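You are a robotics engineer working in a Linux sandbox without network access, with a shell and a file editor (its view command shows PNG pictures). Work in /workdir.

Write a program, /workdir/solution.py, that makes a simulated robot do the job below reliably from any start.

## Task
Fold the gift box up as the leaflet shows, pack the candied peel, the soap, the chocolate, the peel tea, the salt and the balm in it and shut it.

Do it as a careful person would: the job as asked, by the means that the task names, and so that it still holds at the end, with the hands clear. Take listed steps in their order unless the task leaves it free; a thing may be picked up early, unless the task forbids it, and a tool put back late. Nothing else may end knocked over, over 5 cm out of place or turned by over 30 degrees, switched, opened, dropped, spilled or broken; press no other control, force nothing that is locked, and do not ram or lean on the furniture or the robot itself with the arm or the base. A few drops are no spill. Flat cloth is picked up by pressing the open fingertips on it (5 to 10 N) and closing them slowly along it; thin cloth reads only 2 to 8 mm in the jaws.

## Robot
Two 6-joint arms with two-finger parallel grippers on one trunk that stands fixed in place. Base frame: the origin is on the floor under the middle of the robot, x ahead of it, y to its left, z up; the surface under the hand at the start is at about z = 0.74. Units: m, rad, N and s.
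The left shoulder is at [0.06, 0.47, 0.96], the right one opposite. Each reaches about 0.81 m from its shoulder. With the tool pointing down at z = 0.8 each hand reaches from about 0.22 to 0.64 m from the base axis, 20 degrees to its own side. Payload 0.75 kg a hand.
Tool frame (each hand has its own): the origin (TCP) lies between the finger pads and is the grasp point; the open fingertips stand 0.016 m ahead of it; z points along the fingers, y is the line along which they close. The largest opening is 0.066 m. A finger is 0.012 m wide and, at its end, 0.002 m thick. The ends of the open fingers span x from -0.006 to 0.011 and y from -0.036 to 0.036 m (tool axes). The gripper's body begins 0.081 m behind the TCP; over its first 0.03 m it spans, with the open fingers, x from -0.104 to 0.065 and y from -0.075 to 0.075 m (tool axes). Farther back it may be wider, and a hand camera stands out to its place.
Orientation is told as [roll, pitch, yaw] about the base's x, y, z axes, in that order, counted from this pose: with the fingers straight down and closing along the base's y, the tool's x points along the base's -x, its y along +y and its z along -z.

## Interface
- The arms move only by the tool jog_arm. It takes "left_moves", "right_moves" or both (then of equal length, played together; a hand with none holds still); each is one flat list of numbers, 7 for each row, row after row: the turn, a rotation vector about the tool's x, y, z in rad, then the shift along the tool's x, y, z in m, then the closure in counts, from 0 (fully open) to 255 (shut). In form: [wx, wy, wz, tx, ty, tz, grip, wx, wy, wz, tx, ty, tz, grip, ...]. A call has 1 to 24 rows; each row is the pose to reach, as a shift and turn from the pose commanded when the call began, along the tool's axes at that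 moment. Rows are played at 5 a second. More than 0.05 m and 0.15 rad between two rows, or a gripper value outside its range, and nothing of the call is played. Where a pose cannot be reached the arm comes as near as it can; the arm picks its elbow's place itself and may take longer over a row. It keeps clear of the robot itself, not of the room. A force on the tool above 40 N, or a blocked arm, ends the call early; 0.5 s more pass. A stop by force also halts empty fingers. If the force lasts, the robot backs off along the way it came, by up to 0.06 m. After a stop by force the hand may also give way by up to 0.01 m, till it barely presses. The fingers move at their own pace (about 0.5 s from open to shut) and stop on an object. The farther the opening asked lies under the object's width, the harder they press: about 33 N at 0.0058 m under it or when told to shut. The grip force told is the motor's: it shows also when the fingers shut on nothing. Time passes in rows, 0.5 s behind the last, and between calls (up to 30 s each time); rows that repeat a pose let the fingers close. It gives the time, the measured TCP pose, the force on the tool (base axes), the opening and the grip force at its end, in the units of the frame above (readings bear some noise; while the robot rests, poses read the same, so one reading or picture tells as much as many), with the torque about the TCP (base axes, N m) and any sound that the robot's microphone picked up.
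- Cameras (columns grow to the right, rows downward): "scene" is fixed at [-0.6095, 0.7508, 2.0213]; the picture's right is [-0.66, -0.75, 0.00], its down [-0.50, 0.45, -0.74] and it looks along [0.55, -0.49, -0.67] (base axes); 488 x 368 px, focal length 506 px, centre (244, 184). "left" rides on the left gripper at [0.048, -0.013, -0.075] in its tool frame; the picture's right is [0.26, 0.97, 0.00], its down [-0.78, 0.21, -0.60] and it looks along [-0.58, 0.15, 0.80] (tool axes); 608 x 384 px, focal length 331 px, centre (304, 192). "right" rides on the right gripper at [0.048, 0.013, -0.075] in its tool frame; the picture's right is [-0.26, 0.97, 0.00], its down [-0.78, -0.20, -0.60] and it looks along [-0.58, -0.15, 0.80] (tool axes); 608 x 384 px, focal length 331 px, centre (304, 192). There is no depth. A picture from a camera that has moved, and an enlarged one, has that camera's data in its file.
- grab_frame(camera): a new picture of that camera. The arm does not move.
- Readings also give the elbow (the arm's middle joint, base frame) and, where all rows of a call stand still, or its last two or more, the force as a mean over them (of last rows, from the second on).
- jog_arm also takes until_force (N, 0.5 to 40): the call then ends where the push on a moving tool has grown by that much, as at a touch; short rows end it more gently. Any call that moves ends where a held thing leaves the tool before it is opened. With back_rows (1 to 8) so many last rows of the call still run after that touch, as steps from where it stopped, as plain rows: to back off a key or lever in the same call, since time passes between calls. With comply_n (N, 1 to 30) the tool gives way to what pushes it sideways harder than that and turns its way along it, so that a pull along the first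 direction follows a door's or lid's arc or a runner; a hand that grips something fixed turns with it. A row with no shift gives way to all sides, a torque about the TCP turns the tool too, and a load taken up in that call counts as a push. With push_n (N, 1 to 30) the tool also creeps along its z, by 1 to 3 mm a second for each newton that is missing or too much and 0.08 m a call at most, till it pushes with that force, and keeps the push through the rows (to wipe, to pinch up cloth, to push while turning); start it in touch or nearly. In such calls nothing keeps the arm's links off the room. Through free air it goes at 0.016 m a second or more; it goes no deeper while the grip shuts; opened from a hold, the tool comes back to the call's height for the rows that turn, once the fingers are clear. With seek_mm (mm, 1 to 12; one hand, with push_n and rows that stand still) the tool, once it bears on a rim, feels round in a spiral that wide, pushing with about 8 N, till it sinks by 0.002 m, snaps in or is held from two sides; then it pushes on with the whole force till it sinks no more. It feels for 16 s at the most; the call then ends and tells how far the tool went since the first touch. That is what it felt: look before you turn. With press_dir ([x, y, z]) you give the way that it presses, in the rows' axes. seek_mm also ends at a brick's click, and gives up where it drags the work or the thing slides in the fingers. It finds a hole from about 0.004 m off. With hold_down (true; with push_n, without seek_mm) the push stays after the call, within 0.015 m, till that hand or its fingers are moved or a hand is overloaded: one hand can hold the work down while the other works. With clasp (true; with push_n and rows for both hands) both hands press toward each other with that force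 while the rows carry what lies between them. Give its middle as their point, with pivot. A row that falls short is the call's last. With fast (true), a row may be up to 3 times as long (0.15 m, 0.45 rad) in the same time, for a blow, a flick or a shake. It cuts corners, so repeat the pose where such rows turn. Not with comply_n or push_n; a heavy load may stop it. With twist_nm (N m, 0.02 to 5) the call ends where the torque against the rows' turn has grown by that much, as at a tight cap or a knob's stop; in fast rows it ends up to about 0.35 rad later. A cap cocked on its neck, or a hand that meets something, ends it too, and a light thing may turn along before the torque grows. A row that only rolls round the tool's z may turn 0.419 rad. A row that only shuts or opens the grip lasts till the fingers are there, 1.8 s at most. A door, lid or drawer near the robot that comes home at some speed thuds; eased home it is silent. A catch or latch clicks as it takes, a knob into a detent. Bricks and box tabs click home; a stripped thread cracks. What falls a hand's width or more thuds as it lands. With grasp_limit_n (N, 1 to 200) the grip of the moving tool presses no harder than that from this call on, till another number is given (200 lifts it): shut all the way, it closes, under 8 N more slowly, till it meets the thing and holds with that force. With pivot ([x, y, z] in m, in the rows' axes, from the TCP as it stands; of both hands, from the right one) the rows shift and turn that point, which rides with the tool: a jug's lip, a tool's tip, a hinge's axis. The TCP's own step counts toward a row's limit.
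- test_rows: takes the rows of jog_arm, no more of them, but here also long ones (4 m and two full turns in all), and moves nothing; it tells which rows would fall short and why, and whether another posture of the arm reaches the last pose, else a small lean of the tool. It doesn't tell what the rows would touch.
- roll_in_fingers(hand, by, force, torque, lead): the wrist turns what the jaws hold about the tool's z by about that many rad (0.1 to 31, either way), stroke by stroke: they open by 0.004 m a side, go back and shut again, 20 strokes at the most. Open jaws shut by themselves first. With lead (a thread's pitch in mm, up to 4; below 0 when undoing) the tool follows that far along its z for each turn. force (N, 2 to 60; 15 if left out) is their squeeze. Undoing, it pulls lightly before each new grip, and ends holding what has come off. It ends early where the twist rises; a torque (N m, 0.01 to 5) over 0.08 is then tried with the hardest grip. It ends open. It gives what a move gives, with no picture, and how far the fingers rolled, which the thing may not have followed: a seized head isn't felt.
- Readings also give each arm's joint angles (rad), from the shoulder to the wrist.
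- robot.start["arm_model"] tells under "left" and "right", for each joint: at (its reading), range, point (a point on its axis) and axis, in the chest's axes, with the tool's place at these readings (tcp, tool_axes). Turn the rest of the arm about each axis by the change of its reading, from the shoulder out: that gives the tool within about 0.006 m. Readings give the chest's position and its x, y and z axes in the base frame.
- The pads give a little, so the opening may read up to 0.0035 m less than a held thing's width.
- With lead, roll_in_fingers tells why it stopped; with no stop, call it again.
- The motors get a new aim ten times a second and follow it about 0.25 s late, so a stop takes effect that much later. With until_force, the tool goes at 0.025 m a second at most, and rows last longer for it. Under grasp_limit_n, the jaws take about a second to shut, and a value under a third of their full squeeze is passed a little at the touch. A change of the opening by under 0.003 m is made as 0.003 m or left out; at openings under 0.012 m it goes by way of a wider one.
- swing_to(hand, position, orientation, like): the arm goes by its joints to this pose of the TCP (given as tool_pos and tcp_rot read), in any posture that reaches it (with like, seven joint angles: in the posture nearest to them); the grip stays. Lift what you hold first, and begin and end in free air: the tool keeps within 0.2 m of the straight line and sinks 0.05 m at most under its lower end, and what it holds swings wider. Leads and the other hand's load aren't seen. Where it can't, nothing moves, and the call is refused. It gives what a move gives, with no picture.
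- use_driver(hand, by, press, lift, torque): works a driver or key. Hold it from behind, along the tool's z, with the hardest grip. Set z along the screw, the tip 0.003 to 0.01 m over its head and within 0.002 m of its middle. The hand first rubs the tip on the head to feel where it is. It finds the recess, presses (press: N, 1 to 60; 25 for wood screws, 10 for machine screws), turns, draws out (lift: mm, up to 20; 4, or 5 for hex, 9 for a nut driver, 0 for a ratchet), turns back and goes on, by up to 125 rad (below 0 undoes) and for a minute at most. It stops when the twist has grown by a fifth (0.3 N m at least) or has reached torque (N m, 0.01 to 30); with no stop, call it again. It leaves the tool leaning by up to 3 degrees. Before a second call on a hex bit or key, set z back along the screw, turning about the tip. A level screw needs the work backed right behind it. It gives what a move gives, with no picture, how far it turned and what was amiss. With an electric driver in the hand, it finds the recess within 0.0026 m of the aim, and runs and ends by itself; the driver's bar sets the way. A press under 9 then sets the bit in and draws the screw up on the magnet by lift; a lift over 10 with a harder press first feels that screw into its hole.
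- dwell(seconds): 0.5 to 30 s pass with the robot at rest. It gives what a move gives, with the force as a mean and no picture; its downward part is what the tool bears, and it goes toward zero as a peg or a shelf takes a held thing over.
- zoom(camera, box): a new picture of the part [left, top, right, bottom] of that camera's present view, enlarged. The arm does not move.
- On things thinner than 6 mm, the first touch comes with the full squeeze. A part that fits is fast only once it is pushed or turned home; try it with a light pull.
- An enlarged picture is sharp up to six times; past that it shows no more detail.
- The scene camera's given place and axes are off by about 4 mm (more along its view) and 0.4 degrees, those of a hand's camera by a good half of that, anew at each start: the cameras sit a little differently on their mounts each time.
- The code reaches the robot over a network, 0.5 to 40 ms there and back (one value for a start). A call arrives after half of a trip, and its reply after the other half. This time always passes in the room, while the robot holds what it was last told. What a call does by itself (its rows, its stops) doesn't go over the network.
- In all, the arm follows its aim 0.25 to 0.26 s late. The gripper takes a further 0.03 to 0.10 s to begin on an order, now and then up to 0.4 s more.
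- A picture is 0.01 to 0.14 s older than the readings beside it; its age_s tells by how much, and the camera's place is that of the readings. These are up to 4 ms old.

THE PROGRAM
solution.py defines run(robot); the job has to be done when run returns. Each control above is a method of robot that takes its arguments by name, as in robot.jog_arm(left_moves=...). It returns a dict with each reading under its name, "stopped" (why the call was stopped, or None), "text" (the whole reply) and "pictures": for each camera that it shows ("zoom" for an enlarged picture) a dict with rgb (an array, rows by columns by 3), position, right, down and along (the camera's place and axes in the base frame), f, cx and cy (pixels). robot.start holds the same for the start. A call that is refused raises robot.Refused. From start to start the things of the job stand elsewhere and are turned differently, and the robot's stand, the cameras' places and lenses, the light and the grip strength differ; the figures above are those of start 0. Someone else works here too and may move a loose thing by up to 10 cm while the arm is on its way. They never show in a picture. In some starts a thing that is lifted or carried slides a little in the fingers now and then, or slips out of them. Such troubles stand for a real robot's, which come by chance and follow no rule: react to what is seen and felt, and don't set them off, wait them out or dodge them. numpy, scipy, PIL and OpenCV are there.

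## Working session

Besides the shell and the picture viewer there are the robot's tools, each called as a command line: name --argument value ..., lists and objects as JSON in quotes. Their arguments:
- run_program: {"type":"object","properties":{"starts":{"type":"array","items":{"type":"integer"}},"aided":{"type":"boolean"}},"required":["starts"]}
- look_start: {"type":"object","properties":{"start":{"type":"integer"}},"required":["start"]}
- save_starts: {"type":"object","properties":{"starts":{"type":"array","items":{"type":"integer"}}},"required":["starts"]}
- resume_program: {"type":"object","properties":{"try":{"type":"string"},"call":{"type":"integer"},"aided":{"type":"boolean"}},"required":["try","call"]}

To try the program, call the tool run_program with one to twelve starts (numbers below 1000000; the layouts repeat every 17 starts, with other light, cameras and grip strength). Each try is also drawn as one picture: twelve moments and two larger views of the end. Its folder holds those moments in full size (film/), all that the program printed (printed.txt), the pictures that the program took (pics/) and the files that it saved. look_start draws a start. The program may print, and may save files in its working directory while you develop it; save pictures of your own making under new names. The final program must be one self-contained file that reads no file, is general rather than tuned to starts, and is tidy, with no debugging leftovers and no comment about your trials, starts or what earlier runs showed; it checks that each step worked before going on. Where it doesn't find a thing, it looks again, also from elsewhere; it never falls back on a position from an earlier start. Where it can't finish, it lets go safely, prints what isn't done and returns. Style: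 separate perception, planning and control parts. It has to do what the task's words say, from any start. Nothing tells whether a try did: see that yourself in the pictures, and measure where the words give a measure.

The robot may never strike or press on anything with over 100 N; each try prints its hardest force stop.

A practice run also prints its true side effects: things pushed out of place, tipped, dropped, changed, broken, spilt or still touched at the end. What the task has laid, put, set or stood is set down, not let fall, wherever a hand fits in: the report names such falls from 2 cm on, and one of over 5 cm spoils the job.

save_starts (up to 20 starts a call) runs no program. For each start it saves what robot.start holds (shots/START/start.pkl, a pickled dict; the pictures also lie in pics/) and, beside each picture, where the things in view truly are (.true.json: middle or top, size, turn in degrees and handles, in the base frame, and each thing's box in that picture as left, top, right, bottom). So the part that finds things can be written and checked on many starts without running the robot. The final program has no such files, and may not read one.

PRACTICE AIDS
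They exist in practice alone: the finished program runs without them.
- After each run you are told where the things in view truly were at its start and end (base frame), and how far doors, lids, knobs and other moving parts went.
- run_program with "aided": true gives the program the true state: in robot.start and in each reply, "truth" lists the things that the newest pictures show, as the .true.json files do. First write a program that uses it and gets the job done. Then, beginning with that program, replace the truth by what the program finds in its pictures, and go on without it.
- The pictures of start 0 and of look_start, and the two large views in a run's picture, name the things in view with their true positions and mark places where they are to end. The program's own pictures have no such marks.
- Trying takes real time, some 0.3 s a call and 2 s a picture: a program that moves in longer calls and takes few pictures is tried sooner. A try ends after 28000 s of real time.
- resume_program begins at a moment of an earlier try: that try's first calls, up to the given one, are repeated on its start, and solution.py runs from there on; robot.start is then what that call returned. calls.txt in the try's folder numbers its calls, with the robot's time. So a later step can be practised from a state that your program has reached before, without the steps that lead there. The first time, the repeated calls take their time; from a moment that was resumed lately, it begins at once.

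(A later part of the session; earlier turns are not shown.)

```bash
cd /workdir; ls; wc -l src/*.py dev/*.py
```

```text
dev
m.png
m_scene.png
pics
runs
shots
solution.py
src
src_v1
start0
  333 src/a_geometry.py
  356 src/b_perception.py
  239 src/c_control.py
  347 src/d_planning.py
   17 dev/an3.py
   32 dev/an_cal.py
   25 dev/an_cal2.py
   13 dev/an_k.py
   24 dev/an_sag.py
   41 dev/an_tip.py
   18 dev/an_top.py
   41 dev/an_views.py
   71 dev/box.py
   77 dev/dv.py
   47 dev/fake.py
   77 dev/fit.py
   37 dev/kin.py
    5 dev/load.py
   15 dev/mont.py
    8 dev/ortho.py
    7 dev/t1.py
   16 dev/t2.py
    8 dev/t3.py
   25 dev/t_cal.py
   32 dev/x_lid.py
   39 dev/x_lift.py
 1950 total
```

```bash
cd /workdir; cat src/a_geometry.py src/c_control.py
```

```text
"""Folds the gift box, packs the six gifts in it and shuts it."""

import re

import cv2
import numpy as np
from scipy.optimize import least_squares
from scipy.spatial.transform import Rotation

# ======================================================================
# Geometry
# ======================================================================

UP = np.array([0.0, 0.0, 1.0])
DOWN_POSE = np.diag([-1.0, 1.0, -1.0])
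HANDS = ("left", "right")
OTHER = {"left": "right", "right": "left"}
TABLE = 0.74
rad = np.radians


class Failed(Exception):
    """A step that could not be done."""


def vec(*values):
    return np.array(values, float)


def unit(v):
    v = np.asarray(v, float)
    return v / np.linalg.norm(v)


def wrap(angle):
    return (angle + np.pi) % (2 * np.pi) - np.pi


def turn(rotvec):
    return cv2.Rodrigues(np.asarray(rotvec, float))[0]


def turn_of(R):
    return Rotation.from_matrix(R).as_rotvec()


def pose(R=np.eye(3), p=(0, 0, 0)):
    T = np.eye(4)
    T[:3, :3] = R
    T[:3, 3] = p
    return T


def inverse(T):
    return pose(T[:3, :3].T, -T[:3, :3].T @ T[:3, 3])


def apply(T, points):
    return np.asarray(points, float) @ T[:3, :3].T + T[:3, 3]


def twist(x):
    """Pose from a rotation vector and a shift."""
    return pose(turn(x[:3]), x[3:6])


def twist_of(T):
    return np.r_[turn_of(T[:3, :3]), T[:3, 3]]


def blend(A, B, t):
    R = A[:3, :3] @ turn(t * turn_of(A[:3, :3].T @ B[:3, :3]))
    return pose(R, (1 - t) * A[:3, 3] + t * B[:3, 3])


def on_table(x, y, yaw, height=0.0):
    return pose(turn([0, 0, yaw]), [x, y, TABLE + height])


# ======================================================================
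# The robot's shape
# ======================================================================

SHOULDER = {"left": vec(0.06, 0.47, 0.96), "right": vec(0.06, -0.47, 0.96)}
MIRROR = {"left": -1.0, "right": 1.0}
UPPER_ARM, FOREARM, WRIST, CRANK = 0.3059, 0.2999, 0.1997, 0.196
Q_LOW = vec(-3.05, -1.81, 0.04, -3.05, -1.83, -3.05)
Q_HIGH = vec(3.05, 1.22, 3.10, 3.05, 2.19, 3.05)
OPEN = 0.066
TIP = vec(0.004, 0.0, 0.016)
FLARE = 0.096
FINGER = np.array([
    (0.0089, 0.0, 0.016), (-0.0007, 0.0, 0.016), (0.0089, 0.002, 0.016), (-0.0007, 0.002, 0.016),
    (0.0195, 0.005, -0.035), (0.0195, 0.023, -0.035), (0.031, 0.006, -0.050), (0.031, 0.029, -0.050),
    (-0.027, 0.007, -0.058), (-0.027, 0.030, -0.058), (0.033, 0.007, -0.060), (0.033, 0.030, -0.060),
    (0.022, 0.009, -0.081), (0.022, 0.028, -0.081), (-0.022, 0.009, -0.081), (-0.022, 0.028, -0.081)])


def finger_hulls(width):
    """Corner points of the two fingers in the tool frame."""
    return [(FINGER + [0, width / 2, 0]) * [1, side, 1] for side in (1, -1)]


def finger_points(T, width, side=0):
    """Corner points of one finger (side +1 or -1) or of both, with the tool at T."""
    return apply(T, np.vstack([hull for s, hull in zip((1, -1), finger_hulls(width)) if s != -side]))


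def pad_end(side, width):
    """The middle of a pad's end in the tool frame; side 0 for the middle between both."""
    return TIP + [0, side * width / 2, 0]


def block(low, high):
    return np.array([[x, y, z] for x in (low[0], high[0]) for y in (low[1], high[1]) for z in (low[2], high[2])])


def hand_hulls(width):
    """Convex parts that cover a hand, in the tool frame."""
    return finger_hulls(width) + [block((-0.035, -0.075, -0.13), (0.035, 0.075, -0.081)),
                                  block((-0.104, -0.025, -0.14), (-0.03, 0.025, -0.081)),
                                  block((0.03, -0.035, -0.11), (0.068, 0.035, -0.065)),
                                  block((-0.04, -0.045, -0.23), (0.04, 0.045, -0.11))]


def hand_pose(point, along, closing, local=TIP):
    """The tool pose that points `along`, closes as nearly as can be along `closing`, and has `local` at `point`."""
    z = unit(along)
    y = unit(closing - np.dot(closing, z) * z)
    R = np.column_stack([np.cross(y, z), y, z])
    return pose(R, point - R @ local)


def leaning(way, degrees):
    """The direction that leans from straight down toward `way`."""
    return unit(way) * np.sin(rad(degrees)) - UP * np.cos(rad(degrees))


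def shifted(T, shift):
    return pose(T[:3, :3], T[:3, 3] + shift)


def finger_pose(point, along, closing, side=0, width=0.0):
    """The pose with the end of one pad (side +1 or -1; 0 for both) over a point and down at its height."""
    T = hand_pose(point, along, closing, pad_end(side, width))
    return shifted(T, UP * (point[2] - finger_points(T, width, side)[:, 2].min()))


def chain(hand, q):
    """Elbow, wrist and tool pose at the joint angles q."""
    s = MIRROR[hand]
    waist = turn([0, 0, s * q[0]])
    elbow = SHOULDER[hand] + waist @ vec(np.sin(q[1] + CRANK), 0, np.cos(q[1] + CRANK)) * UPPER_ARM
    forearm = waist @ turn([0, q[1] + q[2], 0])
    wrist = elbow + forearm[:, 2] * FOREARM
    R = forearm @ turn([0, 0, s * q[3]]) @ turn([0, q[4], 0]) @ turn([0, 0, s * q[5]])
    return elbow, wrist, pose(R, wrist + WRIST * R[:, 2])


def forward(hand, q):
    return chain(hand, q)[2]


def joint_loads(hand, q, point, force):
    """The torques with which the joints exert that force at that point."""
    s = MIRROR[hand]
    elbow, wrist, tool = chain(hand, q)
    across = turn([0, 0, s * q[0]])[:, 1]
    forearm = unit(wrist - elbow)
    axes = [s * UP, across, across, s * forearm, turn(s * q[3] * forearm) @ across, s * tool[:3, 2]]
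    hubs = [SHOULDER[hand], SHOULDER[hand], elbow, wrist, wrist, wrist]
    return np.array([axis @ np.cross(point - hub, force) for axis, hub in zip(axes, hubs)])


def joints_for(hand, T):
    """Joint angles that give the tool pose T, or None where the arm is too short."""
    w = T[:3, 3] - WRIST * T[:3, 2] - SHOULDER[hand]
    azimuth, out = np.arctan2(w[1], w[0]), np.hypot(w[0], w[1])
    cos_bend = (w @ w - UPPER_ARM ** 2 - FOREARM ** 2) / (2 * UPPER_ARM * FOREARM)
    if abs(cos_bend) >= 1:
        return None
    bend = np.arccos(cos_bend)
    upper = np.arctan2(out, w[2]) - np.arctan2(FOREARM * np.sin(bend), UPPER_ARM + FOREARM * cos_bend)
    M = (turn([0, 0, azimuth]) @ turn([0, upper + bend, 0])).T @ T[:3, :3]
    s = MIRROR[hand]
    return vec(s * azimuth, upper - CRANK, bend + CRANK, s * np.arctan2(M[1, 2], M[0, 2]),
               np.arccos(np.clip(M[2, 2], -1, 1)), s * np.arctan2(M[2, 1], -M[2, 0]))


class ArmErrors:
    """How an arm truly stands, against its readings: joint zeros, foot and camera mount."""

    SPREAD = np.r_[0.03, 0.012, 0.012, 0.06, 0.035, 0.06, [0.006] * 2, [0.005] * 3, [0.004] * 3, [0.003] * 3]

    def __init__(self, hand, values=None):
        self.hand = hand
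        self.values = np.zeros(len(self.SPREAD)) if values is None else values
        v = self.values
        self.zeros = v[:6]
        tilt = turn([v[6], v[7], 0])
        self.foot = pose(tilt, SHOULDER[hand] - tilt @ SHOULDER[hand] + v[8:11])
        self.mount_turn = turn(v[11:14])
        self.mount_shift = v[14:17]

    def tool(self, q, read):
        return self.foot @ forward(self.hand, q + self.zeros) @ inverse(forward(self.hand, q)) @ read

    def mount(self, told):
        return pose(self.mount_turn @ told[:3, :3], told[:3, 3] + self.mount_shift)

    def joints(self, T):
        q = joints_for(self.hand, inverse(self.foot) @ T)
        return None if q is None else q - self.zeros


# ======================================================================
# The box's shape: X across, Y from the front wall to the lid, origin in the floor's middle
# ======================================================================

CARD = 0.0028
HALF_X, HALF_Y, WALL = 0.0965, 0.0815, 0.055
FOLDING_PLACE = vec(0.39, 0.19, 0.0)


def _mirrored(outline):
    return [(-x, y) for x, y in outline[::-1]]


def _flipped(outline):
    return [(x, -y) for x, y in outline[::-1]]


def _both(half):
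    return half + _mirrored(half)


_SIDE = [(0.0965, -0.0786), (0.1512, -0.0786), (0.1512, 0.0786), (0.0965, 0.0786)]
_EAR = [(0.0994, 0.0786), (0.1494, 0.0786), (0.1494, 0.118), (0.1394, 0.1378), (0.0994, 0.1378)]
_WING = [(0.0918, 0.1428), (0.101, 0.1444), (0.1102, 0.1504), (0.1206, 0.1612), (0.1302, 0.1756),
         (0.1388, 0.1944), (0.1388, 0.264), (0.0918, 0.2822)]
_INNER = [(0.0358, -0.1956), (0.0375, -0.1988), (0.068, -0.1988), (0.0698, -0.1956), (0.0907, -0.1956),
          (0.0936, -0.1432)]

# name: (parent, a point of the crease, its axis, outline)
PANELS = {
    "floor": (None, (0, 0), (1, 0), _both([(0.0965, -0.0815), (0.0965, 0.0815)])),
    "right side": ("floor", (0.0965, 0), (0, -1), _SIDE),
    "left side": ("floor", (-0.0965, 0), (0, 1), _mirrored(_SIDE)),
    "right back ear": ("right side", (0.1244, 0.0786), (1, 0), _EAR),
    "left back ear": ("left side", (-0.1244, 0.0786), (1, 0), _mirrored(_EAR)),
    "right front ear": ("right side", (0.1244, -0.0786), (-1, 0), _flipped(_EAR)),
    "left front ear": ("left side", (-0.1244, -0.0786), (-1, 0), _flipped(_mirrored(_EAR))),
    "front wall": ("floor", (0, -0.0815), (-1, 0), _both([(0.0978, -0.1376), (0.0978, -0.0815)])),
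    "wall top": ("front wall", (0, -0.1368), (-1, 0), _both([(0.094, -0.1432), (0.094, -0.1376)])),
    "inner wall": ("wall top", (0, -0.1432), (-1, 0), _both(_INNER)),
    "back wall": ("floor", (0, 0.0815), (1, 0), _both([(0.0963, 0.0815), (0.0963, 0.1368)])),
    "lid": ("back wall", (0, 0.1368), (1, 0), _both([(0.0922, 0.1368), (0.0922, 0.289)])),
    "right lid wing": ("lid", (0.0918, 0.2128), (0, -1), _WING),
    "left lid wing": ("lid", (-0.0918, 0.2128), (0, 1), _mirrored(_WING)),
    "lid flap": ("lid", (0, 0.289), (1, 0), _both([(0.087, 0.289), (0.0752, 0.3352)])),
}
NAMES = list(PANELS)
OUTLINES = {name: np.array([(x, y, 0.0) for x, y in PANELS[name][3]]) for name in NAMES}


class Box:
    """Where the box lies and how far each crease is folded."""

    def __init__(self, place, angles=None):
        self.place = np.array(place, float)
        self.angles = dict.fromkeys(NAMES[1:], 0.0)
        self.angles.update(angles or {})

    @property
    def frame(self):
        return on_table(*self.place, CARD / 2)

    def folded(self, angles):
        return Box(self.place, {**self.angles, **angles})

    def frames(self):
        """For each panel, the pose that takes its points on the flat blank to the room."""
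        frames = {"floor": self.frame}
        for name in NAMES[1:]:
            parent, point, axis, _ = PANELS[name]
            R, h = turn(vec(*axis, 0) * self.angles[name]), vec(*point, 0)
            frames[name] = frames[parent] @ pose(R, h - R @ h)
        return frames

    def point(self, x, y, z=0.0):
        return apply(self.frame, [x, y, z])

    def way(self, x, y, z=0.0):
        return self.frame[:3, :3] @ vec(x, y, z)


class Crease:
    """A crease of the box in the room: `out` runs over its unfolded panel, which folds toward `up`."""

    def __init__(self, box, name, at=0.0):
        parent, point, axis, _ = PANELS[name]
        frame = box.frames()[parent]
        self.hinge = apply(frame, vec(*point, 0) + at * abs(vec(*axis, 0)))
        self.axis, self.up = frame[:3, :3] @ vec(*axis, 0), frame[:3, 2]
        self.out = np.cross(self.up, self.axis)
        self.fold = np.degrees(box.angles[name])

    def way(self, degrees):
        return self.out * np.cos(rad(degrees)) + self.up * np.sin(rad(degrees))

    def point(self, degrees, radius, outside=CARD / 2):
        """A point on the outer face of the panel, folded by that angle."""
        return self.hinge + radius * self.way(degrees) + outside * self.way(degrees - 90)

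    def angle_of(self, point):
        """The fold at which the panel's outer face touches that point."""
        x, y = (point - self.hinge) @ self.out, (point - self.hinge) @ self.up
        return np.degrees(np.arctan2(y, x) + CARD / 2 / np.hypot(x, y)) % 360


def rest_after(degrees):
    """The fold that a crease keeps once it was held at that angle."""
    return 0.62 * (degrees - 8.5)


class Grip:
    """A hold on a panel by its faces: at a point of the flat blank, with the fingers pointing `along` it."""

    def __init__(self, name, point, along, side):
        self.name, self.local = name, hand_pose(vec(*point), vec(*along, 0), side * UP)

    def on(self, box):
        return box.frames()[self.name] @ self.local

# ======================================================================
# Control
# ======================================================================

ROW_SHIFT, ROW_TURN, ROWS_A_CALL = 0.045, 0.14, 24
SAG_RATE = vec(0, 0.0223, 0.028, 0.11, 0.085, 0)
DRAG = vec(0.0038, 0.0133, 0.009, 0.0028, 0.0026, 0.006)
REVERSAL = 0.003
Q_EASY_LOW = vec(-2.5, -1.5, 0.7, -2.4, 0.3, -2.9)
Q_EASY_HIGH = vec(2.5, 1.12, 2.9, 2.4, 2.05, 2.9)
STIFFNESS = vec(85, 240, 215, 52, 80, 10)


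def read_pose(reply, hand):
    R = Rotation.from_euler("xyz", reply[hand + "_tcp_rot"]).as_matrix() @ DOWN_POSE
    return pose(R, reply[hand + "_tool_pos"])


def counts(width):
    return float(np.clip(255 * (1 - width / OPEN), 0, 255))


def sag(hand, q):
    """How far the joints give under the arm's weight."""
    elbow, wrist, tool = chain(hand, q)
    load = joint_loads(hand, q, apply(tool, [0, 0, -0.11]), -UP)
    load[:3] += joint_loads(hand, q, (elbow + wrist) / 2, -0.9 * UP)[:3]
    load[:2] += joint_loads(hand, q, (elbow + SHOULDER[hand]) / 2, -0.8 * UP)[:2]
    return SAG_RATE * load


class Step:
    """A tool pose with an opening and a force to exert; what is left out stays as it was."""

    def __init__(self, tool=None, width=None, push=None):
        self.tool, self.width = tool, width
        self.push = None if push is None else np.zeros(3) + push

    def then(self, step):
        step = step if isinstance(step, Step) else Step(step)
        return Step(*(old if new is None else new for old, new in
                      zip((self.tool, self.width, self.push), (step.tool, step.width, step.push))))

    def toward(self, step, t):
        return Step(blend(self.tool, step.tool, t), (1 - t) * self.width + t * step.width,
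                    (1 - t) * self.push + t * step.push)


class Arm:
    """One arm: its readings, its errors and what it was last told."""

    def __init__(self, hand, reply):
        self.hand = hand
        self.errors = ArmErrors(hand)
        self.lift = 0.0
        self.take(reply)
        self.told_mount = inverse(self.read) @ camera_pose(reply["pictures"][hand])
        self.grip = OPEN
        self.halted()
        self.give_up()

    def take(self, reply):
        self.read = read_pose(reply, self.hand)
        self.q = np.delete(reply[self.hand + "_joint angles"], 2)
        self.width = reply[self.hand + "_grip_width"]
        self.force = np.array(reply[self.hand + "_ft_force"])
        self.squeeze = reply[self.hand + "_gripper_force"]

    def halted(self):
        """At the start and after a stop the robot just holds the arm where it is."""
        self.ordered = forward(self.hand, self.q - sag(self.hand, self.q))
        self.adrift = True

    def give_up(self):
        """Drops what the arm was last meant to do."""
        self.wanted, self.aim = self.ordered, self.q.copy()
        self.heading, self.push = np.zeros(6), np.zeros(3)

    @property
    def tool(self):
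        """Where the tool truly is."""
        return shifted(self.errors.tool(self.q, self.read), self.lift * UP)

    @property
    def goal(self):
        """Where the tool was last meant to be."""
        return shifted(self.errors.tool(self.aim, forward(self.hand, self.aim)), self.lift * UP)

    def lowest(self, side=0):
        """The height of the lowest point of one finger (side +1 or -1) or of both."""
        return finger_points(self.tool, self.width, side)[:, 2].min()

    def hulls(self):
        """Convex parts that cover the hand and the forearm, in the room."""
        elbow, wrist, _ = chain(self.hand, self.q)
        joint = block([-0.035] * 3, [0.035] * 3)
        return [apply(self.tool, hull) for hull in hand_hulls(self.width)] + [np.vstack([elbow + joint, wrist + joint])]

    def joints(self, T):
        q = self.errors.joints(shifted(T, -self.lift * UP))
        if q is None or np.any(q < Q_LOW + 0.03) or np.any(q > Q_HIGH - 0.015):
            raise Failed(f"the {self.hand} hand cannot reach {np.round(T[:3, 3], 3)}")
        return q

    def at_ease(self, T):
        """Whether the arm takes that pose with room to spare."""
        q = self.errors.joints(T)
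        return q is not None and np.all(q > Q_EASY_LOW) and np.all(q < Q_EASY_HIGH)

    def easiest(self, poses):
        """The first of the poses that the arm takes with room to spare."""
        for T in poses:
            if self.at_ease(T):
                return T
        raise Failed(f"the {self.hand} hand cannot reach its work")

    def order_for(self, q, push):
        """The pose to order so that, in spite of sag and friction, the joints come to q and exert that push."""
        self.heading = np.clip(self.heading + (q - self.aim) / REVERSAL, -1, 1)
        self.aim, self.push = q, push
        give = joint_loads(self.hand, q, apply(forward(self.hand, q), TIP), push) / STIFFNESS
        self.wanted = forward(self.hand, q - sag(self.hand, q) + DRAG * self.heading + give)
        return self.wanted


class Body:
    """Moves the two arms along true poses."""

    def __init__(self, robot):
        self.robot = robot
        self.arms = {hand: Arm(hand, robot.start) for hand in HANDS}
        self.reply = robot.start

    def take(self, reply):
        self.reply = reply
        for arm in self.arms.values():
            arm.take(reply)

    def swing(self, hand, q):
        arm = self.arms[hand]
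        arm.heading[:] = 0
        order = arm.order_for(q, np.zeros(3))
        angles = Rotation.from_matrix(order[:3, :3] @ DOWN_POSE).as_euler("xyz")
        self.take(self.robot.swing_to(hand=hand, position=order[:3, 3].tolist(), orientation=angles.tolist(),
                                      like=np.insert(q, 2, 0).tolist()))
        arm.ordered, arm.adrift = order, False

    def travel(self, hand, end, width=None):
        """Takes a hand through free air, by a straight way of its joints."""
        arm = self.arms[hand]
        start = arm.aim
        width = arm.grip if width is None else width
        trail = [forward(hand, start + t * (end - start)) for t in np.linspace(0, 1, 9)]
        gaps = np.array([twist_of(inverse(A) @ B) for A, B in zip(trail, trail[1:])])
        n = int(8 * max(np.linalg.norm(gaps[:, :3], axis=1).max() / 0.13,
                        np.linalg.norm(gaps[:, 3:], axis=1).max() / 0.04)) + 1
        step = Step(None, width, 0)
        return self.play({hand: [(start + (k + 1) / n * (end - start), step) for k in range(n)]})

    def limit_grip(self, hand, force):
        arm = self.arms[hand]
        self.take(self.robot.jog_arm(**{hand + "_moves": [0.0] * 6 + [counts(arm.grip)]}, grasp_limit_n=force))

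    def wait(self, seconds):
        self.take(self.robot.dwell(seconds=seconds))

    def move(self, speed=0.15, **paths):
        """Takes each hand through its list of steps; two lists are played together."""
        tracks = {}
        for hand, path in paths.items():
            arm = self.arms[hand]
            tracks[hand] = [Step(arm.goal, arm.grip, arm.push)]
            for step in path:
                tracks[hand].append(tracks[hand][-1].then(step))
        legs = max(map(len, tracks.values()))
        for track in tracks.values():
            track += [track[-1]] * (legs - len(track))
        shift = min(speed / 5, 0.03)
        plan = {hand: [] for hand in tracks}
        for k in range(1, legs):
            gaps = [twist_of(inverse(track[k - 1].tool) @ track[k].tool) for track in tracks.values()]
            n = int(max(max(np.linalg.norm(gap[3:]) / shift, np.linalg.norm(gap[:3]) / min(0.11, shift * 12))
                        for gap in gaps)) + 1
            for hand, track in tracks.items():
                steps = [track[k - 1].toward(track[k], (i + 1) / n) for i in range(n)]
                plan[hand] += [(self.arms[hand].joints(step.tool), step) for step in steps]
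        return self.play(plan)

    def play(self, plan):
        """Plays the rows, and goes on where a held thing only left the fingers; tells whether all were played."""
        orders = {hand: [(self.arms[hand].order_for(q, step.push), step.width) for q, step in rows]
                  for hand, rows in plan.items()}
        played = True
        while any(orders.values()):
            orders, call, done = self._within_limits(orders), {}, ROWS_A_CALL
            for hand, rows in orders.items():
                arm, rows = self.arms[hand], rows[:ROWS_A_CALL]
                back = inverse(arm.ordered)
                call[hand + "_moves"] = [float(v) for T, width in rows for v in (*twist_of(back @ T), counts(width))]
                arm.ordered, arm.grip = rows[-1]
            self.take(self.robot.jog_arm(**call))
            if not self.reply["stopped"]:
                orders = {hand: rows[done:] for hand, rows in orders.items()}
                continue
            for arm in self.arms.values():
                arm.halted()
            slip = re.search(r"row (\d+).*left the tool", self.reply["stopped"])
            if slip:
                orders = {hand: rows[max(int(slip[1]) - 1, 1):] or rows[-1:] for hand, rows in orders.items()}
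            else:
                for hand in orders:
                    self.arms[hand].give_up()
                orders, played = {}, False
            count = max([1, *map(len, orders.values())])
            orders = {hand: orders.get(hand, [(arm.wanted, arm.grip)] * count) for hand, arm in self.arms.items()}
        return played

    def _within_limits(self, orders):
        """Adds rows where the step between two is longer than the robot takes."""
        last = {hand: self.arms[hand].ordered for hand in orders}
        out = {hand: [] for hand in orders}
        for row in zip(*orders.values()):
            steps = [twist_of(inverse(last[hand]) @ T) for hand, (T, _) in zip(orders, row)]
            n = int(max(max(np.linalg.norm(s[:3]) / ROW_TURN, np.linalg.norm(s[3:]) / ROW_SHIFT) for s in steps)) + 1
            for hand, (T, width) in zip(orders, row):
                out[hand] += [(blend(last[hand], T, (k + 1) / n), width) for k in range(n)]
                last[hand] = T
        return out

    def look(self, hand):
        """A picture from that hand's camera, once the arm has come to rest."""
        arm = self.arms[hand]
        self.take(self.robot.dwell(seconds=0.5))
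        picture = self.robot.grab_frame(camera=hand)["pictures"][hand]
        view = View(picture, hand, arm.told_mount, arm.width, arm.errors)
        for hull in self.arms[OTHER[hand]].hulls():
            view.hide(apply(inverse(view.camera), hull), 6)
        return view
```

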